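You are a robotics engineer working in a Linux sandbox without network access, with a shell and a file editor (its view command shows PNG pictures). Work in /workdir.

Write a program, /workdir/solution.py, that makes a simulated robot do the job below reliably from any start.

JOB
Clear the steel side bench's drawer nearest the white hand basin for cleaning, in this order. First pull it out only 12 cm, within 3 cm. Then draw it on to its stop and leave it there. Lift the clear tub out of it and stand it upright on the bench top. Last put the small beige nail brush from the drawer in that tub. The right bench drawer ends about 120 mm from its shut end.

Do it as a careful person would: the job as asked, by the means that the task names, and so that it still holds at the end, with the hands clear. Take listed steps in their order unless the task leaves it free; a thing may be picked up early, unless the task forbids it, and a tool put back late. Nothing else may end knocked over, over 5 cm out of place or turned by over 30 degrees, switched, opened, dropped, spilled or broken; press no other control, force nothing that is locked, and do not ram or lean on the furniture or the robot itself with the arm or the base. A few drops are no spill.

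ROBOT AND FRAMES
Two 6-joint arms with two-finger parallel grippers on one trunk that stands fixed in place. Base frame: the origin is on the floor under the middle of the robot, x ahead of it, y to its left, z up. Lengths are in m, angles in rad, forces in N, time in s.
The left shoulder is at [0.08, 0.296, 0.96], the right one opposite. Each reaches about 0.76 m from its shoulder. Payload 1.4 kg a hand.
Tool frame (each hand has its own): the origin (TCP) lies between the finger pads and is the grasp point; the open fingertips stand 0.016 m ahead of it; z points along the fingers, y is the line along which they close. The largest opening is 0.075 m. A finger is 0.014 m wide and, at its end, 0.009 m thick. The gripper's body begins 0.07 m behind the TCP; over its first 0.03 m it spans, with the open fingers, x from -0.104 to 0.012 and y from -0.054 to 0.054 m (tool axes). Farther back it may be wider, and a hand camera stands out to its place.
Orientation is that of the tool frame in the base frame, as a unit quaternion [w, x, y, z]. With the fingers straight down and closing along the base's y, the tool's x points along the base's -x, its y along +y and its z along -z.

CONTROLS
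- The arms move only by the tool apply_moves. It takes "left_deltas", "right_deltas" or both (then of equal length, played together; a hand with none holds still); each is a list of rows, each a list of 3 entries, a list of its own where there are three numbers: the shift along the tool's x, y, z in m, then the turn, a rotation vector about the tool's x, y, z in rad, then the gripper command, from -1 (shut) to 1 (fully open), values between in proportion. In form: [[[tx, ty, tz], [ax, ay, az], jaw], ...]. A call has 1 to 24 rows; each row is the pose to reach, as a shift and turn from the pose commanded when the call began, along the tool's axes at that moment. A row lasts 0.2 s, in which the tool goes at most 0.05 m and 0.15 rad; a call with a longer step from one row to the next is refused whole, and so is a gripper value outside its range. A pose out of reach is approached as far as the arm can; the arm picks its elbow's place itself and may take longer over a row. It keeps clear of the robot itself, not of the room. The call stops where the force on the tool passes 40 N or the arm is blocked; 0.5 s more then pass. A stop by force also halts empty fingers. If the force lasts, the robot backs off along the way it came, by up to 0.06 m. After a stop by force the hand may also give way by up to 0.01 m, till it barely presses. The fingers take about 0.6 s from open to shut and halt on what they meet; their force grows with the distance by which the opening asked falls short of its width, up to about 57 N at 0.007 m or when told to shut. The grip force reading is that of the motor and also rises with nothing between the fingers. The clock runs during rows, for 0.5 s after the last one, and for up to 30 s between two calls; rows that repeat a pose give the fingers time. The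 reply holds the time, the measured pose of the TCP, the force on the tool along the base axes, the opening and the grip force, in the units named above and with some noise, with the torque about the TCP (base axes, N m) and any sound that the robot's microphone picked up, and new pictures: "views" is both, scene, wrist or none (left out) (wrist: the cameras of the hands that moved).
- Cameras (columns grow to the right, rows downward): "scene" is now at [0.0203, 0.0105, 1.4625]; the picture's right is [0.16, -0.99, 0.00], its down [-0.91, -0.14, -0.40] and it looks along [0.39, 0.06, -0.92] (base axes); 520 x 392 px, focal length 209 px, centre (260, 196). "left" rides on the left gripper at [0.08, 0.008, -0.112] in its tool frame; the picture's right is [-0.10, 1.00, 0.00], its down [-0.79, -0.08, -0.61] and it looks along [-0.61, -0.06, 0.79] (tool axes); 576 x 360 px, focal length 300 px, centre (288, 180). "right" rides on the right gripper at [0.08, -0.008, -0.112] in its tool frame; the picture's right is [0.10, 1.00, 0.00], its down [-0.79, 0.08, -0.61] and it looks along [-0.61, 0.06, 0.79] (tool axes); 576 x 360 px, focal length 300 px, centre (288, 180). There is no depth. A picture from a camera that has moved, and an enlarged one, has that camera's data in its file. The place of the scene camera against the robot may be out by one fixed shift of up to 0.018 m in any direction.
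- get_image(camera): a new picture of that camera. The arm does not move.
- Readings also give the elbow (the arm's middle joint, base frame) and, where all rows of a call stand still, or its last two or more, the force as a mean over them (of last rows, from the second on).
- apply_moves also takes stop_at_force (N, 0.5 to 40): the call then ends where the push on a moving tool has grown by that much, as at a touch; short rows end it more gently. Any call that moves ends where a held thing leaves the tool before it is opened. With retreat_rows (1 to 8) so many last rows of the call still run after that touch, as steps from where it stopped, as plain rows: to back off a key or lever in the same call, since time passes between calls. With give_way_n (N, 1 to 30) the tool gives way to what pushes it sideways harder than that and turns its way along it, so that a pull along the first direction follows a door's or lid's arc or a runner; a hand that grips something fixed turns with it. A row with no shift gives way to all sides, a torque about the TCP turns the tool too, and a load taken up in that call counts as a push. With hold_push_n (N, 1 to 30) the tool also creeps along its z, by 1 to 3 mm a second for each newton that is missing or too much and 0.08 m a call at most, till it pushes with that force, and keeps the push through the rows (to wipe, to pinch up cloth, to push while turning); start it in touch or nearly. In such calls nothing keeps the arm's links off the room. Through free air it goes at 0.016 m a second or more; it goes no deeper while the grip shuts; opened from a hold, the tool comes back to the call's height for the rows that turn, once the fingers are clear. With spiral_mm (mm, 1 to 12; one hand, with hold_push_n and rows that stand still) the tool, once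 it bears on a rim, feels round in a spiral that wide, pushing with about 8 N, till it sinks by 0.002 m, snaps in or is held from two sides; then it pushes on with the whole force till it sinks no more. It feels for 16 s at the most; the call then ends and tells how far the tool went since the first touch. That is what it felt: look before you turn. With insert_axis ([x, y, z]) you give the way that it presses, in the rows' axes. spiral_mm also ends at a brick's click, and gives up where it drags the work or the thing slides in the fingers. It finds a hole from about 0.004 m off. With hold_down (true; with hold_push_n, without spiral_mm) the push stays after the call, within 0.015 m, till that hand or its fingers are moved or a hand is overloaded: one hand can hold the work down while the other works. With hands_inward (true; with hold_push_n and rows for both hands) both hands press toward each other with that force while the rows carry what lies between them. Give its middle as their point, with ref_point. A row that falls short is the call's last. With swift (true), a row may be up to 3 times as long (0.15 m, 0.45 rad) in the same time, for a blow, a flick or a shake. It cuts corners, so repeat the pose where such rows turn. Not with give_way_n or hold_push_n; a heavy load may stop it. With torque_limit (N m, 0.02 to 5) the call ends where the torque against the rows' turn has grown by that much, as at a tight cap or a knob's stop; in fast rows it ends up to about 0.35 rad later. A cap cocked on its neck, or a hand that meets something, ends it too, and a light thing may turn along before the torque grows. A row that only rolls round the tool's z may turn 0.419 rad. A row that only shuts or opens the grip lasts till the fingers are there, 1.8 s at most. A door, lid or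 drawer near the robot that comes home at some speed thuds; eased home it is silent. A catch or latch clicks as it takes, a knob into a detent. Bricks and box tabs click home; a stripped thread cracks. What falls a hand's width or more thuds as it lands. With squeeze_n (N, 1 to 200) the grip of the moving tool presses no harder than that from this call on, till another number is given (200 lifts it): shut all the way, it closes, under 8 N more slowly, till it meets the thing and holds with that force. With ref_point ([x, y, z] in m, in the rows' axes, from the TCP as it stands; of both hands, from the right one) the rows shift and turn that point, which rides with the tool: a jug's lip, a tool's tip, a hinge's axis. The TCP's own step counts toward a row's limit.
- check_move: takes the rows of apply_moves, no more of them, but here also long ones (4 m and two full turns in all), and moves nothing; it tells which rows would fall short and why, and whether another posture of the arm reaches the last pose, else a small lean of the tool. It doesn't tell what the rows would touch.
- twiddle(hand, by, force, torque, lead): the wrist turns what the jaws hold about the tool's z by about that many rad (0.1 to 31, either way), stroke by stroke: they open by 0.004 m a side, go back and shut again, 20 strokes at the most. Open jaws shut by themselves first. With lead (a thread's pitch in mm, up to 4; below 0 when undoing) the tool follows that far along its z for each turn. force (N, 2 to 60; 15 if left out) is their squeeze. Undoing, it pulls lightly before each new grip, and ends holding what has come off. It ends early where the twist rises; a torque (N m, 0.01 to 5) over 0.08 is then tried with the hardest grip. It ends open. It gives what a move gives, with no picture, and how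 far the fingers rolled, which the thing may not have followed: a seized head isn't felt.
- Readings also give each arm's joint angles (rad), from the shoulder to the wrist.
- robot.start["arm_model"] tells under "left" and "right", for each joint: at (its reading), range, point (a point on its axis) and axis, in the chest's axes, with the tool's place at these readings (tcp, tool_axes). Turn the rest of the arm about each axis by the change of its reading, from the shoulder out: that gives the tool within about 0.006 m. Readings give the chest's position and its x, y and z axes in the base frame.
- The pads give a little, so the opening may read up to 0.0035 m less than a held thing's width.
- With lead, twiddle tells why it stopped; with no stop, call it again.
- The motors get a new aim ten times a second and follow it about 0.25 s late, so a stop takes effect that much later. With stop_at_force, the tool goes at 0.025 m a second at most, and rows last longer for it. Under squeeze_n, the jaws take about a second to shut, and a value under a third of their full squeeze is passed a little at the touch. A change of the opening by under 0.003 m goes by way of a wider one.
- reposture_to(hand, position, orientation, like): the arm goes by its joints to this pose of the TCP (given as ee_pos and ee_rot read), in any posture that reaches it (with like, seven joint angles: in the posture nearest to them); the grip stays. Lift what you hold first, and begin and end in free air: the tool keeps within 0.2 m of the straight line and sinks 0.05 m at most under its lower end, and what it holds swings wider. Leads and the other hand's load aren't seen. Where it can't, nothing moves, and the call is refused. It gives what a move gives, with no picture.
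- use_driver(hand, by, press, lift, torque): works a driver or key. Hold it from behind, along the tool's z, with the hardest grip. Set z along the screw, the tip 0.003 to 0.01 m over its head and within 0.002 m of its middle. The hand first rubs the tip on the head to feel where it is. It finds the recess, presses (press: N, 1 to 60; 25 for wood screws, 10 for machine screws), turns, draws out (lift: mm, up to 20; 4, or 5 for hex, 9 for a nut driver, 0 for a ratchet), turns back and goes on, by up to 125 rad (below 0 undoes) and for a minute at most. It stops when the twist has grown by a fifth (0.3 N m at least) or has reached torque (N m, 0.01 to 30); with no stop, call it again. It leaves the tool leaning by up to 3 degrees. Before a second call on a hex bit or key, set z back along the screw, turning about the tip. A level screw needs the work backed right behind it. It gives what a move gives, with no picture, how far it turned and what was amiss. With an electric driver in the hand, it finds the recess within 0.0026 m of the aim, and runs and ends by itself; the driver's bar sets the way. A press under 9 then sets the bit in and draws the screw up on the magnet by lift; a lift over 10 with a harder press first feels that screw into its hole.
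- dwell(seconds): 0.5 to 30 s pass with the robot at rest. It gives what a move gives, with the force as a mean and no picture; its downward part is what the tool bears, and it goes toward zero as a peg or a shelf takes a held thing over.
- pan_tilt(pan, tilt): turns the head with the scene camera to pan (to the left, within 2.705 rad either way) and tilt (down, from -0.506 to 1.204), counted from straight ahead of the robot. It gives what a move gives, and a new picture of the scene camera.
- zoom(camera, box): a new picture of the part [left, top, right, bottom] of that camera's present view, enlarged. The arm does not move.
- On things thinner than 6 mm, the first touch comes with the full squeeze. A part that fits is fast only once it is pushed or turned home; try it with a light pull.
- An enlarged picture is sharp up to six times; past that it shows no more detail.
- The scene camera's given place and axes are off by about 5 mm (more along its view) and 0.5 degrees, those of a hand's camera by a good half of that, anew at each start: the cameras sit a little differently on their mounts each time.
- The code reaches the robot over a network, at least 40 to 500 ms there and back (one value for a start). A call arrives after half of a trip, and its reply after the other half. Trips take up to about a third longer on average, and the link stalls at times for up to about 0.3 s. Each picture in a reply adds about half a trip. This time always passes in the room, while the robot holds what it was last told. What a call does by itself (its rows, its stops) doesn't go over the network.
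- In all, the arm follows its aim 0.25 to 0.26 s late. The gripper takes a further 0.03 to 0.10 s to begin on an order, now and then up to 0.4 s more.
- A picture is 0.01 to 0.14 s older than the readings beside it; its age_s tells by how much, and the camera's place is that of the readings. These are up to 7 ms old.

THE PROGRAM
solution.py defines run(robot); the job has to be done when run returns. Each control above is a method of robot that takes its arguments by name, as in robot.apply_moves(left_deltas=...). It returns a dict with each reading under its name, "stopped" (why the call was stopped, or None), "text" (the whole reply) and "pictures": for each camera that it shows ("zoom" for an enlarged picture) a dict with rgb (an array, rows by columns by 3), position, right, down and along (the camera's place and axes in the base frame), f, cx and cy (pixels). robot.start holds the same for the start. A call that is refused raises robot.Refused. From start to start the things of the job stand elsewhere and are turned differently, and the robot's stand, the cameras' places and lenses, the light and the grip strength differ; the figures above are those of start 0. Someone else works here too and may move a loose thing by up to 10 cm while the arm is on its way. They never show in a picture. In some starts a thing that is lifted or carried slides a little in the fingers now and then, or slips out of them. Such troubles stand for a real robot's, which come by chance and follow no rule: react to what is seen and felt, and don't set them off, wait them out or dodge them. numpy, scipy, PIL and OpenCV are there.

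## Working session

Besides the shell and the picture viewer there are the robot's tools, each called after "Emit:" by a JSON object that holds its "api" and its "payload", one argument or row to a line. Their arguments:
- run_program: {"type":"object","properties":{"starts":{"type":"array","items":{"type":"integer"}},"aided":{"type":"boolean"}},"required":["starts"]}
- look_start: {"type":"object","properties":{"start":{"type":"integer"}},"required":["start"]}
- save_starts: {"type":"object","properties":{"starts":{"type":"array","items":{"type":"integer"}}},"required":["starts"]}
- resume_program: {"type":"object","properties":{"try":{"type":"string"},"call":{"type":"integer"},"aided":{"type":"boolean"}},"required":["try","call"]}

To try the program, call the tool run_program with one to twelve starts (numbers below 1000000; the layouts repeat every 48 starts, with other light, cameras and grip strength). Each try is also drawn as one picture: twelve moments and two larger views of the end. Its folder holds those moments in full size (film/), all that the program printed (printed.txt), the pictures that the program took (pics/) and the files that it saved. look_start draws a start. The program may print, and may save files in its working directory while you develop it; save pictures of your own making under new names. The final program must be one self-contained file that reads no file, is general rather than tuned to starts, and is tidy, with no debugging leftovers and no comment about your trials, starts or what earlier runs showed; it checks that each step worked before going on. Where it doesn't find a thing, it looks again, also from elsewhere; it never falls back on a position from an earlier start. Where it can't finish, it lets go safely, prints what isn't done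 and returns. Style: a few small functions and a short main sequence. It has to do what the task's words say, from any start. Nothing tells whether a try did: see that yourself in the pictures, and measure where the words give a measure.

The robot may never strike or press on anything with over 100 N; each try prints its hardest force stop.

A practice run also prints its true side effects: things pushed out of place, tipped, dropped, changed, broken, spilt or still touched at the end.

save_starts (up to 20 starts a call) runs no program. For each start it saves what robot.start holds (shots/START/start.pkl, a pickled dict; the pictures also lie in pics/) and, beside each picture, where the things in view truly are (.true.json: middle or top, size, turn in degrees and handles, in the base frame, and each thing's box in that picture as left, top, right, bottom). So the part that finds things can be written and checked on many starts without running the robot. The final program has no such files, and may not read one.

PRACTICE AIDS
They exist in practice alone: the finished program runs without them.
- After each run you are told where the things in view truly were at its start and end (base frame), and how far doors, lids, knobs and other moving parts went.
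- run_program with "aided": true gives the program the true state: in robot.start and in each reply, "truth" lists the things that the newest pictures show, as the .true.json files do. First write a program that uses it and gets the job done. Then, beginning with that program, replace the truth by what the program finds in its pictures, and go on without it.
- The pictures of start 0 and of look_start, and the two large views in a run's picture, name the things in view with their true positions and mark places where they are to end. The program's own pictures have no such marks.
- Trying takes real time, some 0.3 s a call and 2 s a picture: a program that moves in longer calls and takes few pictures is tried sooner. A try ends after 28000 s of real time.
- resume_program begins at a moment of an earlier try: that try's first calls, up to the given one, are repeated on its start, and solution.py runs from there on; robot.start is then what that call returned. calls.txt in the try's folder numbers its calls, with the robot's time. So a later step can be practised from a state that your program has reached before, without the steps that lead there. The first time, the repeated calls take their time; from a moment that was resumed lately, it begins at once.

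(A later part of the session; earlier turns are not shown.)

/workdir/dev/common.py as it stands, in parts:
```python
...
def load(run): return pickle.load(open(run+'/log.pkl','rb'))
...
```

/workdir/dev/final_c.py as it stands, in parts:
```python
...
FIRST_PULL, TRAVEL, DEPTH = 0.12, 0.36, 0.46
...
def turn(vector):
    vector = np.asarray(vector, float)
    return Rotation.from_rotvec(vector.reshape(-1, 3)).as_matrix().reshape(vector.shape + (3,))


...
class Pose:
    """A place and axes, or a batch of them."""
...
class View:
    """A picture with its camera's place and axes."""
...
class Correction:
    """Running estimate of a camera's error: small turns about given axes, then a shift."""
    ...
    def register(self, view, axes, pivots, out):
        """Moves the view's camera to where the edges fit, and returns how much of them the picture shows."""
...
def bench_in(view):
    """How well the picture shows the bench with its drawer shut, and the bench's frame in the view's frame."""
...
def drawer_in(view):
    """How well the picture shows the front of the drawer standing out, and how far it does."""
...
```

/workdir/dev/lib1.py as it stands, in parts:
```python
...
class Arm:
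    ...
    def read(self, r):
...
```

```bash
cd /workdir; cat src/d_arm.py; grep -n "def drawer_in" -A45 src/c_find.py; cat dev/first.py dev/ends.py; cat dev/build.sh
```

```text
# ---------------------------------------------------------------- what must not touch

def hand_balls(opening):
    """Balls that fill a hand, as rows of centre and radius in the tool's frame."""
    finger = [(0, 0.011, 0.006), (-0.002, -0.003, 0.007), (-0.002, -0.02, 0.009), (-0.018, -0.010, 0.007),
              (-0.036, -0.024, 0.009), (-0.004, -0.04, 0.011), (-0.03, -0.045, 0.012), (-0.058, -0.038, 0.011),
              (-0.083, -0.053, 0.012), (-0.002, -0.066, 0.013), (-0.045, -0.068, 0.013), (-0.088, -0.07, 0.013)]
    balls = [(x, side * (opening / 2 + radius), z, radius) for x, z, radius in finger for side in (-1, 1)]
    balls += [(x, y, -0.075, 0.014) for x in (-0.09, -0.002) for y in (-0.028, 0, 0.028)]
    balls += [(-0.044, 0, -0.1, 0.034), (-0.044, 0, -0.135, 0.034), (0.04, 0, -0.1, 0.014), (0.085, 0, -0.12, 0.026)]
    return np.array(balls)


def box_gap(points, low, high):
    beyond = [np.maximum(low[i] - points[..., i], points[..., i] - high[i]) for i in range(3)]
    outside = np.sqrt(sum(np.maximum(part, 0) ** 2 for part in beyond))
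    return outside + np.minimum(np.maximum(np.maximum(beyond[0], beyond[1]), beyond[2]), 0)


def beyond_flange(local):
    """How far points in the tub's frame lie outside its outline, seen from above."""
    corner = np.abs(local[..., :2]) - TUB + TUB_CORNER
    return norm(np.maximum(corner, 0)) + np.minimum(corner.max(-1), 0) - TUB_CORNER


def tub_gap(points, tub):
    local = tub.inverse().points(points)
    outside, above = beyond_flange(local), local[..., 2] - TUB_HEIGHT
    wall = np.hypot(outside + FLANGE - DRAFT * np.minimum(above, 0) / TUB_HEIGHT, np.maximum(above, 0))
    return np.minimum(wall, np.hypot(np.maximum(np.abs(outside + FLANGE / 2) - FLANGE / 2, 0), above))


class Room:
    """What is known of the surroundings: the drawer's travel, the things on the bench top, the tub's pose."""

    def __init__(self, bench):
        self.bench, self.out, self.clutter, self.tub = bench, 0.0, None, None

    def gap(self, points, **changes):
        """The distance from each point to the nearest obstacle, with the drawer's travel or the tub changed if given."""
        face, tub = FACE - changes.get("out", self.out), changes.get("tub", self.tub)
        top, _, front, floor, *sides = solids(FACE - face)
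        boxes = [top + [-0.003 * V, 0.12 * UP * (self.clutter is None)], front, floor - 0.016 * UP, *sides,
                 ((-0.47, -0.006, 0.74), (-0.34, 1, 0.76)), ((END + 0.2, -2, 0), (2, 2, 2))]
        case, hollow = ((-2, FACE, 0), (END, 1, TOP - 0.02)), ((-0.186, -1, 0.674), (0.186, face + DEPTH, APRON))
        gaps = [box_gap(points, *box) for box in boxes] + [np.maximum(box_gap(points, *case), -box_gap(points, *hollow))]
        gaps += [box_gap(self.bench.points(points), (-0.3, -corner[1], 0), corner) for corner in ((0.16, 0.4, 0.89), (0.12, 0.36, 1.04))]
        if "out" not in changes:
            gaps.append(box_gap(points, (-0.065, face - 0.043, HANDLE - 0.006), (0.065, face, HANDLE + 0.006)))
        if self.clutter:
            gaps.append(self.clutter.gap(points))
        if tub:
            gaps.append(tub_gap(points, tub) + 0.006)
        return np.min(gaps, 0)


def shortfall(value, wish):
    """A cost: none where the value meets the wish, 5 where it is zero, and steeply more below."""
    return 5 * np.maximum(0, 1 - value / wish) ** 3


# ---------------------------------------------------------------- the robot

class Arm:
    """One arm, moved by true poses in the bench's frame."""

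    REST = np.array([-0.5, -0.5, 2.1, 0.5, np.pi / 2, 0])
    RADII = np.array([0.05, 0.05, 0.04, 0.04, 0.04, 0.05])

    def __init__(self, robot, side, room):
        self.robot, self.side, self.room, self.base = robot, side, room, room.bench.inverse()
        self.chain = Chain(robot.start["arm_model"][side], self.base @ Pose(robot.start["chest position"]))
        self.correction = Correction([0.7, 1.0, 1.0, 3.5, 2, 4], 0.008, 0.2)
        self._read(robot.start)
        self.aim, self.opening, self.opened = self.reading, WIDEST, WIDEST
        self.trail, self.sag, self.load = None, 0.0, np.zeros((0, 4))

    @property
    def pose(self):
        return self.reading.moved(*self._error(self.reading))

    def bearing(self, point):
        offset = point - self.chain.pivots[0]
        return np.arctan2(offset[..., 1], offset[..., 0])

    def distance(self, point):
        return norm((point - self.chain.pivots[0])[..., :2])

    @property
    def busy(self):
        """Whether the fingers are shut or the hand is down among things."""
        return self.opening == 0 or self.pose.place[2] < TOP + 0.12

    def balls(self, pose, balls):
        """The centres and radii of these balls on the tool and of those that fill the arm."""
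        centres = np.concatenate([pose.points(balls[:, :3]), self.chain.inverse(pose)[2]], -2)
        return centres, np.r_[balls[:, 3], self.RADII]

    def cost(self, pose, balls, wish=0.02, **changes):
        """How far each pose falls short of being well within reach and clear of the room."""
        joints, spare, _ = self.chain.inverse(pose + -self.correction.error[6:])
        joints = joints - self.correction.error[:6]
        play = np.minimum(joints - self.chain.limits[:, 0], self.chain.limits[:, 1] - joints).min(-1)
        centres, radii = self.balls(pose, balls)
        clearance = (self.room.gap(centres.astype(np.float32), **changes) - radii).min(-1)
        return shortfall(clearance, wish) + shortfall(spare, 0.025) + shortfall(play, 0.2)

    def look(self):
        """A picture from the hand, matched to the bench; this also corrects the arm's pose."""
        view = View(self.robot.get_image(camera=self.side)["pictures"][self.side], self.room.bench)
        balls = np.r_[hand_balls(self.width)[:-2], self.load]
        view.hide(self.reading.points(balls[:, :3]), 1.3 * balls[:, 3])
        self.correction.register(view, *self.chain.forward(self.joints)[1:], self.room.out)
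        return view

    def move(self, target, step=0.012, within=None):
        """Goes straight to a pose and, if a tolerance is given, makes up for the joints' trailing."""
        for _ in range(4):
            self._glide(self.aim.moved(*self.reading.offset(self._reading_at(target))), step)
            held_up = norm(self.aim.place - self.reading.place - self.sag * UP) > 0.02 + self.sag
            if within is None or norm(self.pose.place - target.place) < max(within, 0.012 * held_up):
                return
            require(not held_up, "the hand met something on its way")

    def settle(self, target):
        """Goes softly to a pose without making up for anything, so that what the hand bears comes to rest."""
        try:
            self._glide(self._reading_at(target), 0.01)
        except Failed:
            require(self.width > 0.001, "the load slipped from the fingers")
            self._glide(self._reading_at(target), 0.01)

    def travel(self, target):
        """Goes to a pose by the joints, on a bow that keeps clear of the room and, with a load, near the straight way."""
        first, last = self.chain.inverse(self.aim)[0], self.chain.inverse(self._reading_at(target))[0]
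        balls, start = np.r_[hand_balls(max(self.width, self.opening)), self.load], self.pose

        def path(bow, count):
            parts = np.linspace(0, 1, count + 1).reshape((-1,) + (1,) * bow.ndim)
            return first + parts * (last - first) + np.sin(np.pi * parts) * bow * np.abs(bow)

        def cost(*bow):
            joints = path(stack(*bow), 24) + self.correction.error[:6]
            poses = self.chain.forward((joints[1:] + joints[:-1]) / 2)[0] + self.correction.error[6:]
            aside = np.abs((poses.place - start.place) @ unit(np.cross(UP, target.place - start.place))).max(0)
            return (norm(np.diff(joints, axis=0)) * (2 + 12 * self.cost(poses, balls, 0.05))).sum(0) + 8 * len(self.load) * aside

        bow = search(cost, [(-0.85, 0.85)] * 6, 400)[1]
        fine = self.chain.forward(path(bow, 100))[0]
        shifts, twists = fine[:-1].offset(fine[1:])
        count = 2 + int(100 * max(norm(shifts).max() / 0.035, norm(twists).max() / 0.11))
        self._play(self.chain.forward(path(bow, count)[1:])[0])

    def rest(self):
        """Goes out of the way, and commands that pose outright: rows that fell short leave the robot's aim elsewhere."""
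        if norm(self.joints - self.REST) > 0.3:
            self.travel(self.chain.forward(self.REST)[0])
            aim = self.room.bench @ self.aim
            with suppress(self.robot.Refused):
                self._read(self.robot.reposture_to(hand=self.side, position=aim.place.tolist(), like=self.posture,
                                                   orientation=np.roll(Rotation.from_matrix(aim.axes).as_quat(), 1).tolist()))

    def take(self, least, most, what):
        """Shuts the fingers on something of about this width."""
        self.opened = self.opening
        self._grip(0.0)
        require(least < self.width < most, f"the fingers missed {what}")

    def lift(self, sag):
        """Takes up what the fingers hold, allowing for the arm's sag, and keeps the way from here."""
        self.trail, self.sag = [], sag
        self._glide(self.aim + (sag + 0.014) * UP, 0.012)

    def release(self, opening):
        """Eases off, then opens the fingers."""
        self.trail, self.sag, self.load = None, 0.0, self.load[:0]
        self._glide(self.reading, 0.012)
        self._grip(opening)

    def let_go(self):
        """Takes back what it still carries, the way it came, and withdraws from whatever it is at."""
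        trail, self.trail = self.trail, None
        for part in reversed(trail if trail and self.width > 0.001 else []):
            self._glide(part[-1], 0.012)
            self._play(part[::-1])
        self.release(self.opening or self.opened)
        self.move(hover(self.pose))

    def _grip(self, opening):
        self.opening = opening
        self._play(self.aim.line(self.aim, np.zeros(5)))

    def _glide(self, aim, step):
        shift, twist = self.aim.offset(aim)
        count = 1 + int(1.5 * max(norm(shift) / step, norm(twist) / (4 * step)))
        self._play(self.aim.line(aim, (1 - np.cos(np.linspace(0, np.pi, count + 1)[1:])) / 2))

    def _error(self, reading):
        _, axes, pivots = self.chain.forward(self.chain.inverse(reading)[0])
        return np.split(lever(axes, pivots, reading.place) @ self.correction.error, 2)

    def _reading_at(self, target):
        reading = target
        for _ in range(3):
            reading = target.moved(*np.negative(self._error(reading)))
        return reading

    def _read(self, reply):
        axes = Rotation.from_quat(np.roll(reply[self.side + "_ee_rot"], -1)).as_matrix()
        self.reading = self.base @ Pose(reply[self.side + "_ee_pos"], axes)
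        self.posture, self.width = list(reply[self.side + "_joint angles"]), reply[self.side + "_width"]
        self.joints = np.array(self.posture)[self.chain.live]

    def _play(self, poses):
        jaw = float(np.clip(2 * self.opening / WIDEST - 1, -1, 1))
        for first in range(0, len(poses.place), 24):
            part = poses[first:first + 24]
            steps = self.aim.inverse() @ part
            rows = [[shift, twist, jaw] for shift, twist in zip(steps.place.tolist(), turn_of(steps.axes).tolist())]
            reply = self.robot.apply_moves(**{self.side + "_deltas": rows})
            self._read(reply)
            self.aim = self.reading if reply["stopped"] else part[-1]
            require(not reply["stopped"], f"the {self.side} arm was stopped ({reply['stopped']})")
            if self.trail is not None:
                self.trail.append(part)


class Head:
    """The scene camera, turned to the drawer and left there."""

    def __init__(self, robot):
        self.robot, self.picture = robot, robot.start["pictures"]["scene"]
        self.correction = Correction([0.6] * 3, 0.012, 0.03)

    def find_bench(self):
        """The bench's frame in the base frame."""
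        for pan in (None, 0.0, 0.5, -0.5, 1.0, -1.0):
            if pan is not None:
                self._turn(pan, 0.8)
            shown, bench = bench_in(View(self.picture))
            if shown > 40:
                x, y, z = bench.place + HANDLE * UP - self.picture["position"]
                self._turn(np.arctan2(y, x), min(np.arctan2(-z, np.hypot(x, y)), 1.2))
                picture = self._enlarged(bench, HANDLE * UP, 0.36)
                shown, bench = bench_in(View(picture))
                view = View(picture, bench)
                if shown > 80 and self._register(view, 0.0) > 60:
                    bench = bench @ Pose(-self.correction.error[3:] * [1, 1, 0])
                    self.correction.error[3:5] = 0
                    return bench
        raise Failed("the bench and its drawer were not found")

    def look(self, room, arms, point, radius):
        """An enlarged picture round a point, matched to the bench, with the arms marked as hiding what lies behind."""
        view = View(self._enlarged(room.bench, point, radius), room.bench)
        self._register(view, room.out)
        for arm in arms:
            centres, radii = arm.balls(arm.pose, np.r_[hand_balls(arm.width), arm.load])
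            view.hide(centres, radii + 0.008)
        return view

    def _turn(self, pan, tilt):
        self.picture = self.robot.pan_tilt(pan=float(pan), tilt=float(tilt))["pictures"]["scene"]

    def _register(self, view, out):
        return self.correction.register(view, np.eye(3), np.tile(view.place, (3, 1)), out)

    def _enlarged(self, bench, point, radius):
        wide = View(self.picture, bench)
        size = np.array(wide.rgb.shape[1::-1])
        half = size / 2 * min(1, 2 * wide.focal * radius / norm(point - wide.place) / size[0])
        centre = np.clip(wide.pixel(point), half, size - half)
        box = np.r_[centre - half, centre + half].astype(int).tolist()
        return self.robot.zoom(camera="scene", box=box)["pictures"]["zoom"]
103:def drawer_in(view):
104-    """How well the picture shows the front of the drawer standing out, and how far it does."""
105-    rays, lengths = view.segments(25)
106-    outs = np.arange(0.052, TRAVEL + 0.02, 0.002)
107-    fronts = np.array(front_edges(view.place, TRAVEL))
108-    shown = support(rays, lengths, fronts, view.place - np.outer(TRAVEL - outs, V), 2.5 / view.focal, 0.0)
109-    return shown.max(), outs[shown.argmax()]
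110-
111-
112-class Clutter:
113-    """What stands on the bench top: everything there that is not plain steel."""
114-
115-    CELL, LOW, HIGH, HEIGHT = 0.004, (-0.62, -0.1), (0.36, 0.62), 0.10
116-
117-    def __init__(self, view):
118-        points, colours, seen = view.plan(self.LOW, self.HIGH, TOP, self.CELL)
119-        smooth = cv2.GaussianBlur(np.log(colours + 10), (0, 0), 1.0)
120-        rough = np.hypot(*np.gradient(smooth, axis=(0, 1))).max(2) > 0.018
121-        sheet = (points[..., 1] > 0.056) & (points[..., 0] < 0.19)
122-        plain = cv2.morphologyEx((sheet & seen & ~rough).astype(np.uint8), cv2.MORPH_OPEN, self._disc(0.02))
123-        labels = cv2.connectedComponents(plain)[1]
124-        main = np.bincount(labels[(points[..., 0] > -0.2) & (points[..., 1] < 0.25)], minlength=2)[1:].argmax() + 1
125-        covered = cv2.morphologyEx((sheet & (labels != main)).astype(np.uint8), cv2.MORPH_OPEN, self._disc(0.008))
126-        scales = (view.place[2] - TOP) / (view.place[2] - TOP - np.linspace(0, self.HEIGHT, 12))
127-        tall = cv2.dilate(covered, self._disc(0.03)) & self._scaled(covered, view.place, scales[-1])
128-        behind = np.max([self._scaled(tall, view.place, 1 / scale) for scale in scales], 0)
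129-        self.taken = tall | (covered & (1 - cv2.dilate(behind, self._disc(0.008))))
130-        self.room = self.CELL * (cv2.distanceTransform(1 - self.taken, cv2.DIST_L2, 5)
131-                                 - cv2.distanceTransform(self.taken, cv2.DIST_L2, 5))
132-
133-    def _disc(self, radius):
134-        return cv2.getStructuringElement(cv2.MORPH_ELLIPSE, (2 * round(radius / self.CELL) + 1,) * 2)
135-
136-    def _scaled(self, mask, eye, scale):
137-        column, row = (1 - scale) * (eye[:2] - self.LOW) / self.CELL
138-        return cv2.warpAffine(mask, np.array([[scale, 0, column], [0, scale, row]]), mask.shape[::-1],
139-                              flags=cv2.INTER_NEAREST | cv2.WARP_INVERSE_MAP)
140-
141-    def gap(self, points):
142-        cells = np.clip((points[..., :2] - self.LOW) / self.CELL, 0, np.array(self.room.shape[::-1]) - 1).astype(int)
143-        return np.maximum(self.room[cells[..., 1], cells[..., 0]], points[..., 2] - TOP - self.HEIGHT - 0.01)
import sys, glob, json, numpy as np, cv2
from PIL import Image
sys.path.insert(0, '/workdir/dev')
exec(open('/workdir/dev/final_a.py').read())
def pic(p):
    d = json.load(open(p[:-4] + '.json')); d = d.get('camera', d)
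    d['rgb'] = np.array(Image.open(p).convert('RGB')); return d
tiles = []
for run_ in sorted(glob.glob('/workdir/runs/%s_*' % sys.argv[1])):
    zs = sorted(glob.glob(run_ + '/pics/*_zoom.png'))
    p0, p1 = pic(zs[0]), pic(zs[1])
    shown, bench = bench_in(View(p0))
    c = Correction([0.6] * 3, 0.012, 0.03)
    v = View(p0, bench); c.register(v, np.eye(3), np.tile(v.place, (3, 1)), 0.0)
    v = View(p1, bench); c.register(v, np.eye(3), np.tile(v.place, (3, 1)), 0.0)
    s, out = drawer_in(v)
    print(run_[-8:], 'first pull %.0f mm (support %.0f)' % (1000 * out, s))
    im = v.rgb.copy()
    for o, col in ((0.09, (0, 128, 255)), (0.12, (0, 255, 0)), (0.15, (255, 0, 0))):
        for u in (-0.2, 0.2):
            a, b = v.pixel(np.array([(u, FACE - o, PANEL), (u * 1.15, FACE - o, PANEL)]))
            cv2.line(im, a.round().astype(int).tolist(), b.round().astype(int).tolist(), col, 1)
    x, y = v.pixel(np.array([0, -0.08, 0.8])).astype(int)
    im = cv2.copyMakeBorder(im, 150, 150, 150, 150, cv2.BORDER_CONSTANT)[y:y + 300, x:x + 300]
    cv2.putText(im, run_[-3:], (5, 20), 0, 0.6, (255, 255, 0), 2); tiles.append(im)
while len(tiles) % 4: tiles.append(0 * tiles[0])
Image.fromarray(np.vstack([np.hstack(tiles[i:i + 4]) for i in range(0, len(tiles), 4)])).save('/workdir/view/first.png')
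import sys, glob, json, numpy as np, cv2
from PIL import Image
exec(open('/workdir/dev/final_a.py').read())
def pic(p):
    d = json.load(open(p[:-4] + '.json')); d['rgb'] = np.array(Image.open(p).convert('RGB')); return d
tiles = []
for run_ in sorted(glob.glob('/workdir/runs/%s_*' % sys.argv[1])):
    zs = sorted(glob.glob(run_ + '/pics/*_zoom.png'))
    shown, bench = bench_in(View(pic(zs[0])))
    v = View(pic(zs[-2]), bench)
    x, y = v.pixel(np.array([-0.07, 0.1, 0.9])).astype(int)
    im = cv2.copyMakeBorder(v.rgb, 150, 150, 150, 150, cv2.BORDER_CONSTANT)[y + 50:y + 250, x + 50:x + 250]
    im = cv2.resize(im, (320, 320), interpolation=cv2.INTER_CUBIC)
    cv2.putText(im, run_[-3:], (5, 20), 0, 0.6, (255, 255, 0), 2); tiles.append(im)
while len(tiles) % 4: tiles.append(0 * tiles[0])
Image.fromarray(np.vstack([np.hstack(tiles[i:i + 4]) for i in range(0, len(tiles), 4)])).save('/workdir/view/ends.png')
#!/bin/bash
cd /workdir
if [ "$1" = final ]; then cat src/[a-f]_*.py > solution.py; else cat src/[a-f]_*.py dev/debug.py > solution.py; fi
python3 -m py_compile solution.py && wc -l solution.py
```

View /workdir/runs/040_start191/film.png

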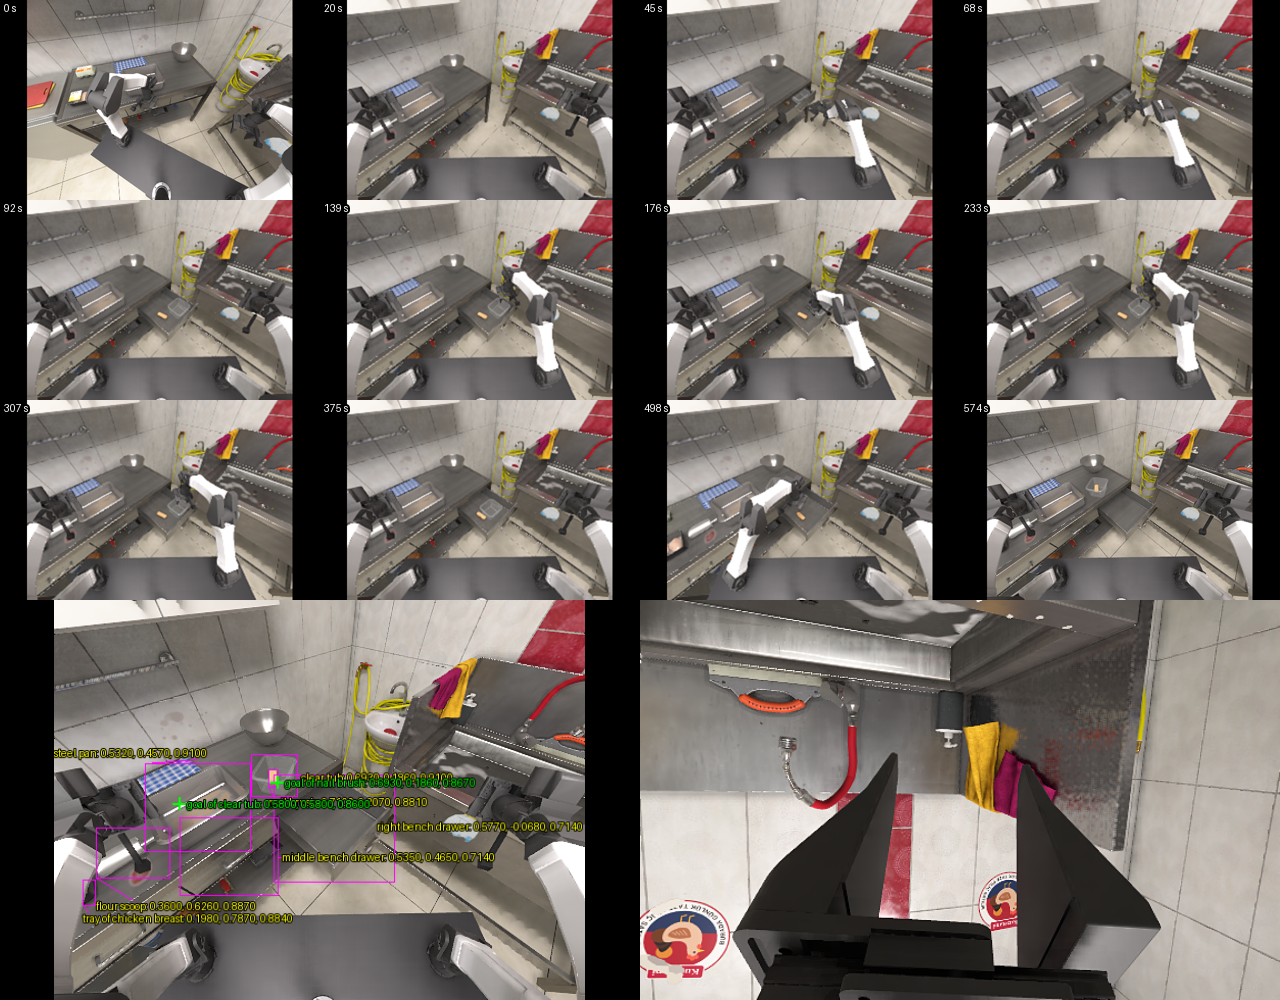

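```bash
cd /workdir; cat src/b_chain.py | sed -n 1,400p | grep -n "class Correction" -A75; sed -n 1,102p src/c_find.py
```

```text
# ---------------------------------------------------------------- finding the things

def edge_layers(image, seen, contrast, blur=1.0):
    """For each cell, the way in which the image brightens, shortened below this contrast, and whether it was seen."""
    seen = cv2.erode(seen.astype(np.float32), np.ones((5, 5)))
    slopes = np.dstack(np.gradient(cv2.GaussianBlur(image, (0, 0), blur))[::-1])
    return np.dstack([slopes * (seen / (contrast + norm(slopes)))[..., None], seen])


def fit_outline(points, layers, contour, normals, flank=0 * UP):
    """Slides and turns a contour, drawn out by a flank, over a plan: how well its seen part lies on edges, and its pose."""
    cell, best = points[0, 1, 0] - points[0, 0, 0], (-1.0, Pose())
    reach, inset = int((norm(contour).max() + norm(flank)) / cell) + 2, int(0.8 * norm(contour).min() / cell)
    inner = np.s_[inset:-inset, inset:-inset]
    for axes in about(UP, np.radians(np.arange(0, 180, 3))):
        kernel = np.zeros((2 * reach + 1, 2 * reach + 1, 3), np.float32)
        drawn = contour @ axes.T + np.outer(normals @ axes.T @ flank > 0, flank)
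        column, row, _ = (np.rint(drawn / cell).astype(int) + reach).T
        np.add.at(kernel, (row, column), (UP - normals @ axes.T) / len(contour))
        along_u, along_v, share = (cv2.filter2D(layers[..., i], -1, kernel[..., i], borderType=cv2.BORDER_CONSTANT) for i in range(3))
        score = ((along_u + along_v) / np.sqrt(np.maximum(share, 0.4)))[inner]
        if score.max() > best[0]:
            best = score.max(), Pose(points[inner].reshape(-1, 3)[score.argmax()], axes)
    return best


def level_plan(view, floor, height):
    """The plan of the open drawer or of the bench top's right part, at a height above its floor."""
    low, high = ((-0.185, -0.315), (0.185, 0.12)) if floor < WALL else ((-0.3, -0.05), (0.26, 0.45))
    points, colours, seen = view.plan(low, high, floor + height, 0.002)
    return points, colours, seen & in_sight(view.place, points, TRAVEL)


def tub_in(view, floor):
    """The upright tub on this floor, by its pale flange: the score and the pose of its foot."""
    height = TUB_HEIGHT - 0.004
    points, colours, seen = level_plan(view, floor, height)
    outer, normals = outline(TUB, TUB_CORNER, 14)
    layers = edge_layers(np.log(colours.mean(2) + 10), seen, 0.02)
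    score, rim = fit_outline(points, layers, np.r_[outer, outer - FLANGE * normals], np.r_[normals, -normals])
    return score, rim + -height * UP


def trace_round(pixels, layers):
    """Lengths round the convex outline of each set of pixels: on edges that brighten inward, seen, and in all."""
    pixels, compass = pixels.astype(np.float32), about(UP, np.arange(24) * np.pi / 12)[:, :2, 0].astype(np.float32)
    corners = np.take_along_axis(pixels, (pixels @ compass.T).argmax(-2)[..., None], -2)
    sides = np.roll(corners, -1, -2) - corners
    right, down, seen = np.mean([cv2.remap(layers, corners + part * sides, None, cv2.INTER_LINEAR).T
                                 for part in (0.1, 0.3, 0.5, 0.7, 0.9)], 0)
    x, y = sides.T
    return np.sum([x * down - y * right, seen * np.hypot(x, y), np.hypot(x, y)], 1)


def tilted_tub_in(views):
    """The tub leaning or lying in the drawer, by the outlines of its flange and body in several pictures: score and pose."""
    layers = [sum(edge_layers(np.log(view.rgb.mean(2) + 10), view.seen, contrast, blur) * share
                  for contrast, blur, share in ((0.008, 1.5, 0.7), (0.007, 5, 0.3))) for view in views]

    def pose(u, v, heading, roll, tilt):
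        axes = about(UP, heading) @ about(U, tilt) @ about(UP, roll - heading * np.cos(tilt))
        return Pose(stack(u, v, FLOOR - (axes[..., 2, :] @ np.r_[RIM, SHELL].T).min(-1)), axes)

    def cost(*values):
        parts = [pose(*values).points(part) for part in (RIM, SHELL)]
        fit, seen, length = sum(trace_round(view.pixel(part), layer) for view, layer in zip(views, layers) for part in parts)
        return 0.04 * (values[-1] < LYING) - fit / np.sqrt(length * np.maximum(seen, 0.4 * length))

    least, values = min((search(cost, [(-0.17, 0.17), (-0.3, 0.05), (-3.3, 3.3), (-0.2, 3.3), tilts], 30000)
                         for tilts in ((0, 0.6), (LYING, LYING))), key=lambda entry: entry[0])
    return -least, pose(*values)


def woodiness(colours, seen):
    """How near each cell's colour is to pale wood, 0 to 1, allowing for the camera's colour cast and for glare."""
    balanced = (colours + 5) / np.median(colours[seen] + 5, 0) if seen.any() else colours + 5
    red, green, blue = np.moveaxis(balanced / balanced.sum(2, keepdims=True), 2, 0)
    warm = (red - green > 0.12 * (red - blue)) | ((colours[..., 0] > 240) & (colours[..., 2] > 120))
    return (np.clip((red - blue - 0.05) / 0.08, 0, 1) * (green > blue) * warm).astype(np.float32)


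def brushiness(colours, seen):
    """Wood, and the speckle of bristles right beside it, 0 to 1."""
    wood, grey = woodiness(colours, seen), np.log(colours.mean(2) + 10)
    peaks, pits = (cv2.morphologyEx(grey, kind, np.ones((3, 3))) for kind in (cv2.MORPH_CLOSE, cv2.MORPH_OPEN))
    speckle = np.clip((cv2.medianBlur(peaks - pits, 5) - 0.05) / 0.05, 0, 1)
    return np.maximum(wood, speckle * cv2.dilate(cv2.erode(wood, np.ones((3, 3))), np.ones((25, 25))))


def brush_in(view, floor):
    """The brush on this floor, on its bristles, side or back: the score and the pose of its foot."""
    height = BRUSH_HEIGHT - 0.004
    points, colours, seen = level_plan(view, floor, height)
    layers = edge_layers(cv2.GaussianBlur(brushiness(colours, seen), (0, 0), 1.0), seen, 0.08)
    shape = outline(BRUSH, 0.012, 8)
    sight = view.place - fit_outline(points, layers, *shape)[1].place
    score, back = fit_outline(points, layers, *shape, 0.018 * (sight / max(sight[2], 0.1)) * [1, 1, 0])
    return score, back + -height * UP
```

```bash
cd /workdir; cat src/a_base.py
```

```text
"""Open the side bench's right drawer in two pulls, stand its tub on the bench, put its nail brush in the tub.

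Places are given in the bench's frame: u along its front to the right, v into it, z up from the floor,
with the origin under the handle of the shut drawer. Every picture is first matched to the bench's
edges, which corrects the camera's pose and, for a hand's camera, the pose that the arm reports.
"""
from collections import namedtuple
from contextlib import suppress

import cv2
import numpy as np
from scipy.spatial.transform import Rotation

U, V, UP = np.eye(3)
RANDOM = np.random.default_rng(0)

TOP, APRON, EDGE, FACE, END = 0.860, 0.820, 0.012, 0.035, 0.239
HANDLE, FLOOR, WALL, PANEL = 0.747, 0.682, 0.785, 0.816
FIRST_PULL, TRAVEL, DEPTH = 0.12, 0.36, 0.46
TUB = np.array([0.088, 0.081])
TUB_HEIGHT, TUB_CORNER, FLANGE, DRAFT, LYING = 0.100, 0.035, 0.014, 0.010, 1.36
BRUSH = np.array([0.0475, 0.018])
BRUSH_HEIGHT = 0.034
WIDEST = 0.075


class Failed(Exception):
    """A step that could not be completed."""


def require(condition, complaint):
    if not condition:
        raise Failed(complaint)


# ---------------------------------------------------------------- geometry

def norm(x):
    return np.linalg.norm(x, axis=-1)


def unit(x):
    return x / np.maximum(norm(x), 1e-9)[..., None]


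def dot(a, b):
    return (a * b).sum(-1)


def turn(vector):
    vector = np.asarray(vector, float)
    return Rotation.from_rotvec(vector.reshape(-1, 3)).as_matrix().reshape(vector.shape + (3,))


def turn_of(matrix):
    return Rotation.from_matrix(matrix.reshape(-1, 3, 3)).as_rotvec().reshape(matrix.shape[:-1])


def about(axis, angle):
    return turn(np.multiply.outer(angle, axis))


def apply(matrix, vector):
    return (matrix @ np.asarray(vector)[..., None])[..., 0]


def stack(*columns):
    return np.stack(np.broadcast_arrays(*columns), -1)


def grid(*axes):
    return np.stack(np.meshgrid(*axes, indexing="ij"), -1).reshape(-1, len(axes))


def wrap(angle, period=2 * np.pi):
    return (angle + period / 2) % period - period / 2


class Pose:
    """A place and axes, or a batch of them."""

    def __init__(self, place=(0, 0, 0), axes=np.eye(3)):
        self.place, self.axes = np.asarray(place, float), axes

    def __matmul__(self, other):
        return Pose(self.place + apply(self.axes, other.place), self.axes @ other.axes)

    def __add__(self, shift):
        return Pose(self.place + shift, self.axes)

    def __getitem__(self, index):
        return Pose(self.place[index], self.axes[index])

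    def inverse(self):
        axes = self.axes.swapaxes(-1, -2)
        return Pose(-apply(axes, self.place), axes)

    def back(self, distance):
        return self + -distance * self.axes[..., 2]

    def points(self, local):
        return self.place[..., None, :] + local @ self.axes.swapaxes(-1, -2)

    def offset(self, other):
        """The shift and the turn that lead to the other pose."""
        return other.place - self.place, turn_of(other.axes @ self.axes.swapaxes(-1, -2))

    def moved(self, shift, twist):
        return Pose(self.place + shift, turn(twist) @ self.axes)

    def line(self, other, parts):
        """Poses at these fractions of the straight way to the other pose."""
        shift, twist = np.broadcast_arrays(*self.offset(other))
        return self.moved(np.multiply.outer(parts, shift), np.multiply.outer(parts, twist))


def outline(half, corner, count):
    """Points and outward normals round a rectangle with rounded corners."""
    quarter = [(half[0], y, 0.0) for y in np.linspace(0, half[1] - corner, count)[:-1]]
    for angle in np.linspace(0, np.pi / 2, count):
        quarter.append((*(half - corner + corner * np.array([np.cos(angle), np.sin(angle)])), angle))
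    quarter += [(x, half[1], np.pi / 2) for x in np.linspace(half[0] - corner, 0, count)[1:]]
    x, y, angle = np.array(quarter).T
    flips = grid([1, -1], [1, -1], [0])[:, None]
    return (stack(x, y, 0) * flips).reshape(-1, 3), (stack(np.cos(angle), np.sin(angle), 0) * flips).reshape(-1, 3)


def search(cost, ranges, count=2000):
    """The least cost for parameters within these ranges, and those parameters."""
    low, high = np.array(ranges, float).T
    tried = RANDOM.uniform(low, high, (count, len(low)))
    for spread in (0.15, 0.1, 0.06, 0.035, 0.02, 0.01):
        best = tried[np.argsort(cost(*tried.T))[:25]]
        near = np.repeat(best, count // 100, 0)
        tried = np.r_[best, np.clip(near + RANDOM.normal(size=near.shape) * spread * (high - low), low, high)]
    costs = cost(*tried.T)
    return costs.min(), tried[costs.argmin()]


RIM = outline(TUB, TUB_CORNER, 4)[0] + TUB_HEIGHT * UP
SHELL = np.r_[outline(TUB - FLANGE, 0.028, 4)[0] + TUB_HEIGHT * UP, outline(TUB - FLANGE - DRAFT, 0.028, 4)[0]]


# ---------------------------------------------------------------- pictures and the bench's edges

class View:
    """A picture with its camera's place and axes."""

    def __init__(self, picture, frame=Pose()):
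        self.rgb = np.ascontiguousarray(picture["rgb"])
        self.focal, self.centre = picture["f"], np.array([picture["cx"], picture["cy"]]) - 0.5
        axes = Rotation.from_matrix(stack(picture["right"], picture["down"], picture["along"])).as_matrix()
        self.place, self.axes = (np.array(picture["position"]) - frame.place) @ frame.axes, frame.axes.T @ axes
        self.seen = np.ones(self.rgb.shape[:2], np.uint8)

    def pixel(self, points):
        local = (points - self.place) @ self.axes
        return self.centre + self.focal * local[..., :2] / np.maximum(local[..., 2:], 1e-3)

    def ray(self, pixels):
        flat = (pixels - self.centre) / self.focal
        return unit(stack(flat[..., 0], flat[..., 1], 1.0) @ self.axes.T)

    def hide(self, centres, radii):
        """Marks what lies behind these balls as unseen."""
        depths = (centres - self.place) @ self.axes[:, 2]
        for pixel, radius, depth in zip(self.pixel(centres), radii, depths):
            if depth > 0.03:
                cv2.circle(self.seen, pixel.astype(int).tolist(), int(self.focal * radius / depth), 0, -1)

    def segments(self, shortest):
        """The rays through both ends of each straight edge, and the edges' lengths in pixels."""
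        grey = cv2.createCLAHE(3.0, (4, 4)).apply(cv2.cvtColor(self.rgb, cv2.COLOR_RGB2GRAY))
        found = cv2.createLineSegmentDetector().detect(grey)[0]
        ends = np.zeros((0, 2, 2)) if found is None else found.reshape(-1, 2, 2).astype(float)
        lengths = norm(ends[:, 0] - ends[:, 1])
        column, row = np.clip(ends.mean(1), 0, np.array(grey.shape[::-1]) - 1).astype(int).T
        keep = (lengths > shortest) & (self.seen[row, column] > 0)
        return self.ray(ends[keep]), lengths[keep]

    def plan(self, low, high, z, cell):
        """The picture redrawn on the level plane at z: cell centres, colours, and which cells were seen."""
        u, v = np.meshgrid(np.arange(low[0], high[0], cell), np.arange(low[1], high[1], cell))
        points = stack(u, v, z)
        pixels = self.pixel(points).astype(np.float32)
        blur = 0.4 * cell * self.focal / norm(points.mean((0, 1)) - self.place)
        colours = cv2.remap(cv2.GaussianBlur(self.rgb, (0, 0), max(blur, 0.4)), pixels, None, cv2.INTER_LINEAR)
        return points, colours.astype(np.float32), cv2.remap(self.seen, pixels, None, cv2.INTER_NEAREST) > 0


def solids(out):
    """The bench and its drawer as boxes: the top, the case, then the drawer's front, floor and two sides."""
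    face = FACE - out
    return np.array([[(-2, EDGE, APRON), (END, 0.63, TOP)], [(-2, FACE, 0.653), (-0.2, 0.63, TOP)],
                     [(-0.2, face, 0.663), (0.2, face + 0.011, PANEL)], [(-0.186, face, 0.674), (0.186, 0.63, FLOOR)],
                     [(-0.186, face, 0.674), (-0.178, 0.63, WALL)], [(0.178, face, 0.674), (0.186, 0.63, WALL)]])


def in_sight(eye, points, out):
    """Which points the bench and its drawer do not hide from a place."""
    sight, clear = points - eye + 1e-9, np.ones(points.shape[:-1], bool)
    for low, high in solids(out):
        first, second = (low + 0.002 - eye) / sight, (high - 0.002 - eye) / sight
        enters, leaves = np.minimum(first, second).max(-1), np.maximum(first, second).min(-1)
        clear &= (enters > leaves) | (enters > 1 - 0.004 / norm(sight)) | (leaves < 0)
    return clear


def front_edges(eye, out):
    """The edges of the drawer's front and handle."""
    face, bar = FACE - out, np.array([0, -out, HANDLE])
    edges = [[(-0.2, face, 0.663), (0.2, face, 0.663)]] + [[(u, face, 0.663), (u, face, PANEL)] for u in (-0.199, 0.199)]
    edges += [[(-0.2, v, PANEL), (0.2, v, PANEL)] for v in (face, face + 0.011) if out > 0.05]
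    return edges + [[bar + side - 0.055 * U, bar + side + 0.055 * U]
                    for side in np.outer([-0.005, 0.005], unit(np.cross(U, bar - eye)))]


def visible_edges(eye, out):
    """The parts of the bench's and the drawer's straight edges that show from a place."""
    edges = [[(-0.9, v, z), (END, v, z)] for v, z in ((EDGE, TOP), (EDGE, APRON), (0.033, 0.653))]
    edges += [[(u, v, 0.25), (u, v, z)] for u, v, z in ((END, EDGE, APRON), (0.2, 0.014, APRON), (0.2, 0.054, 0.64))]
    edges += [[(-0.6, FACE, 0.663), (-0.2, FACE, 0.663)], [(-0.205, FACE, 0.663), (-0.205, FACE, PANEL)],
              [(-0.9, 0.041, TOP), (0.208, 0.041, TOP)], [(0.208, 0.041, TOP), (0.208, 0.62, TOP)], [(END, EDGE, TOP), (END, 0.62, TOP)]]
    if out > 0.05:
        back = FACE + 0.016 - out
        edges += [[(side * u, back, z), (side * u, 0.1, z)] for u, z in ((0.183, WALL), (0.178, FLOOR), (0.184, 0.674)) for side in (-1, 1)]
        edges += [[(-0.178, back, z), (0.178, back, z)] for z in (FLOOR, WALL)]
        edges += [[(u, back, FLOOR), (u, back, WALL)] for u in (-0.178, 0.178)]
    lines = np.linspace(*np.array(edges + front_edges(eye, out)).swapaxes(0, 1), 40, axis=1)
    return np.array([line[shows][[0, -1]] for line, shows in zip(lines, in_sight(eye, lines, out)) if shows.sum() > 5])


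def agreement(rays, edges, places, angle, metres):
    """How well each segment lies on each edge, seen from each camera place: (places, edges, segments), 0 to 1."""
    first, last = (unit(edges[:, end] - places[:, None]).astype(np.float32) for end in (0, 1))
    rays = rays.astype(np.float32)
    normals, middles = unit(np.cross(first, last)), rays.mean(1).T
    within = (np.cross(normals, first) @ middles > 0) & (np.cross(last, normals) @ middles > 0)
    off = np.maximum(np.abs(normals @ rays[:, 0].T), np.abs(normals @ rays[:, 1].T))
    slack = angle + metres / norm(np.cross(edges[:, 0] - places.mean(0), unit(edges[:, 1] - edges[:, 0])))
    return within * np.maximum(0, 1 - (off / slack[:, None].astype(np.float32)) ** 2)


def support(rays, lengths, edges, places, angle, metres):
    """How much of the edges the picture shows from each camera place."""
    square = np.abs(unit(np.cross(rays[:, 0], rays[:, 1]))).min(1) < 0.04
    parts = np.array_split(places, 1 + len(places) // 500)
    covered = np.concatenate([agreement(rays[square], edges, part, angle, metres) @ lengths[square] for part in parts])
    return np.sqrt(covered).sum(1)


def squareness(rays, lengths, turns):
    """How much of the segments runs along the frame's axes after each of these turns of the camera."""
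    off = np.abs(unit(np.cross(rays[:, 0], rays[:, 1])) @ turn(-turns))
    off = np.minimum(np.minimum(off[..., 0], off[..., 1]), off[..., 2])
    return np.maximum(0, 1 - (off / 0.025) ** 2) @ lengths


def lever(axes, pivots, point):
    """The shift of a point and the turn that come of small turns about these axes and of a shift."""
    return np.block([[np.cross(axes, point - pivots).T, np.eye(3)], [axes.T, np.zeros((3, 3))]])


class Match:
    """One picture's segments against the edges; the camera's error acts on its pose through a lever matrix."""

    def __init__(self, view, edges, effect):
        self.view, self.edges, self.shift, self.twist = view, edges, effect[:3], effect[3:]
        self.rays, self.lengths = view.segments(25)

    def solve(self, prior, spread):
        """The best error near a prior one: its support in the picture, the error and its covariance."""
        if len(self.rays) < 6:
            return 0.0, prior, spread
        steps = grid(*[np.linspace(-3, 3, 15)] * 3)
        steps = steps[norm(steps) < 3.3]
        tried = prior + steps @ self._span(self.twist, spread)
        error = tried[squareness(self.rays, self.lengths, tried @ self.twist.T).argmax()]
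        for _ in range(4):
            error, left = self._refine(error, prior, spread, [self._directions])
        tried = error + steps @ self._span(self.shift, left)
        error = tried[(self._support(error, tried, 0.0035) - 1.5 * dot(steps, steps)).argmax()]
        for _ in range(5):
            error, left = self._refine(error, prior, spread, [self._directions, self._offsets])
        return self._support(error, error[None], 0.0015)[0], error, left

    @staticmethod
    def _span(effect, spread):
        return np.linalg.solve(np.linalg.cholesky(effect @ spread @ effect.T), effect @ spread)

    def _turned(self, error):
        return self.rays @ turn(self.twist @ error).T

    def _support(self, error, tried, metres):
        places = self.view.place + tried @ self.shift.T
        return support(self._turned(error), self.lengths, self.edges, places, 2 / self.view.focal, metres)

    def _refine(self, error, prior, spread, terms):
        off, slope, weight = (np.concatenate(part) for part in zip(*(term(error) for term in terms)))
        left = np.linalg.inv(np.linalg.inv(spread) + slope.T @ (slope * weight[:, None]))
        return error - left @ (slope.T @ (weight * off) + np.linalg.solve(spread, error - prior)), left

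    def _directions(self, error):
        rays = self._turned(error)
        normals = unit(np.cross(rays[:, 0], rays[:, 1]))
        along = np.eye(3)[np.abs(normals).argmin(1)]
        off = dot(normals, along)
        return off, np.cross(normals, along) @ self.twist, (self.lengths / 0.8 / (1 + (off / 0.008) ** 2)) ** 2

    def _offsets(self, error):
        rays, place = self._turned(error), self.view.place + self.shift @ error
        fit = agreement(rays, self.edges, place[None], 3 / self.view.focal, 0.0025)[0]
        edge, segment = np.nonzero((fit > 0) & (fit == fit.max(0)))
        direction, middle = unit(self.edges[edge, 1] - self.edges[edge, 0]), unit(rays[segment].mean(1))
        normals = np.cross(self.edges[edge, 0] - place, direction)
        sight = middle * (norm(normals) / norm(np.cross(middle, direction)))[:, None]
        normals, share = unit(normals), fit[edge, segment] * self.lengths[segment]
        weight = share / (60 + np.bincount(edge, share, len(self.edges))[edge]) / 0.0015 ** 2
        return dot(normals, sight), normals @ self.shift + np.cross(sight, normals) @ self.twist, weight


class Correction:
    """Running estimate of a camera's error: small turns about given axes, then a shift."""

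    def __init__(self, degrees, metres, drift):
        self.first = np.diag(np.square(np.r_[np.radians(degrees), [metres] * 3]))
        self.drift = drift ** 2 * self.first
        self.error, self.spread = np.zeros(len(self.first)), self.first

    def register(self, view, axes, pivots, out):
        """Moves the view's camera to where the edges fit, and returns how much of them the picture shows."""
        match = Match(view, visible_edges(view.place, out), lever(axes, pivots, view.place))
        held, afresh = match.solve(self.error, self.spread + self.drift), match.solve(0 * self.error, self.first)
        shown, error, spread = afresh if afresh[0] > max(1.15 * held[0], 95) else held
        if shown > 25:
            self.error, self.spread = error, spread
        view.place, view.axes = view.place + match.shift @ self.error, turn(match.twist @ self.error) @ view.axes
        return shown


def bench_in(view):
    """How well the picture shows the bench with its drawer shut, and the bench's frame in the view's frame."""
    rays, lengths = view.segments(15)
    if len(rays) < 6:
        return 0.0, Pose()
    yaws = np.radians(np.arange(0, 90, 0.5))
    yaw = yaws[squareness(rays, lengths, stack(0, 0, yaws)).argmax()]
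    best = 0.0, Pose()
    for axes in about(UP, -yaw + np.arange(4) * np.pi / 2):
        places = grid(np.arange(-1.1, 0.4, 0.008), np.arange(-0.9, -0.25, 0.008), [view.place[2]])
        places = places[unit(HANDLE * UP - places) @ (view.axes[:, 2] @ axes) > 0.7]
        if len(places):
            score = support(rays @ axes, lengths, visible_edges(places.mean(0), 0.0), places, 0.012, 0.0)
            if score.max() > best[0]:
                best = score.max(), Pose(view.place - axes @ places[score.argmax()], axes)
    return best
```

```bash
cd /workdir; cat > dev/outs.py <<'EOF'
import sys, glob, json, numpy as np, cv2
from PIL import Image
exec(open('/workdir/dev/final_c.py').read())
def pic(p):
    d = json.load(open(p[:-4] + '.json')); d = d.get('camera', d)
    d['rgb'] = np.array(Image.open(p).convert('RGB')); return d
for run_ in sorted(glob.glob('/workdir/runs/%s*' % sys.argv[1])):
    zs = sorted(glob.glob(run_ + '/pics/*_zoom.png'))
    p0 = pic(zs[0])
    shown, bench = bench_in(View(p0))
    c = Correction([0.6] * 3, 0.012, 0.03)
    v = View(p0, bench); c.register(v, np.eye(3), np.tile(v.place, (3, 1)), 0.0)
    bench = bench @ Pose(-c.error[3:] * [1, 1, 0]); c.error[3:5] = 0
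    res = []
    for i, z in enumerate(zs[1:]):
        e0, s0 = c.error.copy(), c.spread.copy()
        v = View(pic(z), bench)
        v.place, v.axes = v.place + c.error[3:], turn(c.error[:3]) @ v.axes
        raw = drawer_in(v)
        v = View(pic(z), bench); sh = c.register(v, np.eye(3), np.tile(v.place, (3, 1)), 0.12 if i < 2 else TRAVEL)
        s, out = drawer_in(v)
        print(z[-12:-9], 'unreg %.0f (%.0f)  reg %.0f (%.0f) shown %.0f' % (1000 * raw[1], raw[0], 1000 * out, s, sh), np.round(c.error * [57.3, 57.3, 57.3, 1000, 1000, 1000], 1))
EOF
python3 dev/outs.py 040_start191
```

```text
030 unreg 118 (46)  reg 118 (44) shown 179 [ 0.4  0.2  0.2 -4.1 -3.1 10. ]
031 unreg 118 (44)  reg 118 (45) shown 176 [ 0.4  0.2  0.2 -4.8 -3.8 11. ]
054 unreg 364 (43)  reg 362 (42) shown 205 [ 0.4  0.1  0.2 -5.  -2.1  9.5]
055 unreg 362 (43)  reg 362 (44) shown 211 [ 0.4  0.1  0.2 -5.4 -1.3  9.1]
056 unreg 194 (11)  reg 194 (11) shown 145 [ 0.4  0.   0.2 -6.1 -1.4  8.9]
057 unreg 362 (45)  reg 362 (45) shown 213 [ 0.4  0.   0.1 -6.3 -0.8  8.7]
059 unreg 248 (10)  reg 248 (10) shown 149 [ 0.4 -0.   0.1 -6.7 -0.9  8.6]
060 unreg 248 (10)  reg 248 (10) shown 149 [ 0.4 -0.   0.1 -7.2 -0.9  8.6]
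067 unreg 362 (34)  reg 362 (34) shown 188 [ 0.4 -0.1  0.1 -7.4 -0.5  8.5]
094 unreg 362 (39)  reg 362 (39) shown 209 [ 0.4 -0.1  0.1 -7.6 -0.2  8.5]
095 unreg 248 (10)  reg 248 (10) shown 141 [ 0.4 -0.1  0.1 -7.9 -0.3  8.5]
096 unreg 362 (46)  reg 362 (46) shown 212 [ 0.3 -0.1  0.1 -8.   0.   8.4]
097 unreg 192 (11)  reg 192 (11) shown 144 [ 0.3 -0.1  0.1 -8.1 -0.1  8.4]
098 unreg 192 (12)  reg 192 (12) shown 145 [ 0.3 -0.1  0.1 -8.3 -0.1  8.4]
105 unreg 362 (37)  reg 362 (36) shown 193 [ 0.3 -0.1  0.1 -8.4  0.1  8.4]
115 unreg 354 (45)  reg 360 (43) shown 211 [  0.3   0.    0.1 -10.8  -6.5  17.2]
116 unreg 360 (13)  reg 360 (13) shown 155 [  0.3  -0.    0.1 -10.9  -5.5  16.1]
117 unreg 358 (45)  reg 358 (43) shown 211 [  0.3  -0.    0.1 -11.   -5.9  16.7]
118 unreg 360 (13)  reg 360 (13) shown 156 [  0.3  -0.    0.1 -11.2  -5.7  16.3]
119 unreg 360 (13)  reg 360 (13) shown 144 [  0.3  -0.    0.1 -11.4  -5.5  16.2]
128 unreg 358 (36)  reg 358 (35) shown 190 [  0.3  -0.    0.1 -11.1  -5.8  16.4]
144 unreg 358 (46)  reg 358 (45) shown 209 [  0.3  -0.    0.1 -11.2  -6.   16.8]
145 unreg 292 (7)  reg 292 (7) shown 149 [  0.3  -0.    0.1 -11.3  -5.9  16.5]
146 unreg 358 (45)  reg 358 (44) shown 203 [  0.3  -0.    0.1 -11.1  -6.1  16.6]
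147 unreg 292 (7)  reg 302 (7) shown 149 [  0.3  -0.    0.1 -11.2  -5.9  16.3]
148 unreg 302 (7)  reg 348 (7) shown 142 [  0.3  -0.    0.1 -11.4  -5.7  16. ]
154 unreg 358 (45)  reg 358 (45) shown 160 [  0.3  -0.    0.1 -11.3  -6.   16.3]
172 unreg 360 (49)  reg 360 (49) shown 217 [  0.3  -0.    0.1 -11.1  -6.2  16.4]
173 unreg 360 (13)  reg 360 (13) shown 150 [  0.3  -0.    0.1 -11.3  -6.1  16.3]
174 unreg 358 (45)  reg 358 (44) shown 210 [  0.3  -0.    0.1 -11.2  -6.3  16.5]
175 unreg 360 (13)  reg 360 (13) shown 154 [  0.3  -0.    0.1 -11.4  -6.2  16.4]
176 unreg 358 (46)  reg 358 (45) shown 211 [  0.3  -0.    0.1 -11.4  -6.4  16.6]
177 unreg 360 (13)  reg 360 (13) shown 158 [  0.3  -0.    0.1 -11.5  -6.2  16.4]
183 unreg 358 (43)  reg 358 (42) shown 162 [  0.3  -0.    0.1 -11.5  -6.4  16.5]
197 unreg 354 (14)  reg 354 (14) shown 143 [  0.3  -0.    0.1 -11.3  -6.3  16.3]
206 unreg 352 (45)  reg 352 (48) shown 196 [  0.4  -0.    0.1 -11.   -5.8  16. ]
207 unreg 354 (13)  reg 354 (13) shown 139 [  0.3  -0.    0.1 -11.   -5.6  15.8]
208 unreg 352 (44)  reg 352 (45) shown 191 [  0.4  -0.    0.1 -10.8  -5.3  15.5]
209 unreg 354 (13)  reg 354 (13) shown 150 [  0.4  -0.    0.1 -10.9  -5.2  15.3]
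210 unreg 352 (46)  reg 352 (47) shown 194 [  0.4  -0.    0.1 -10.8  -4.9  15. ]
```

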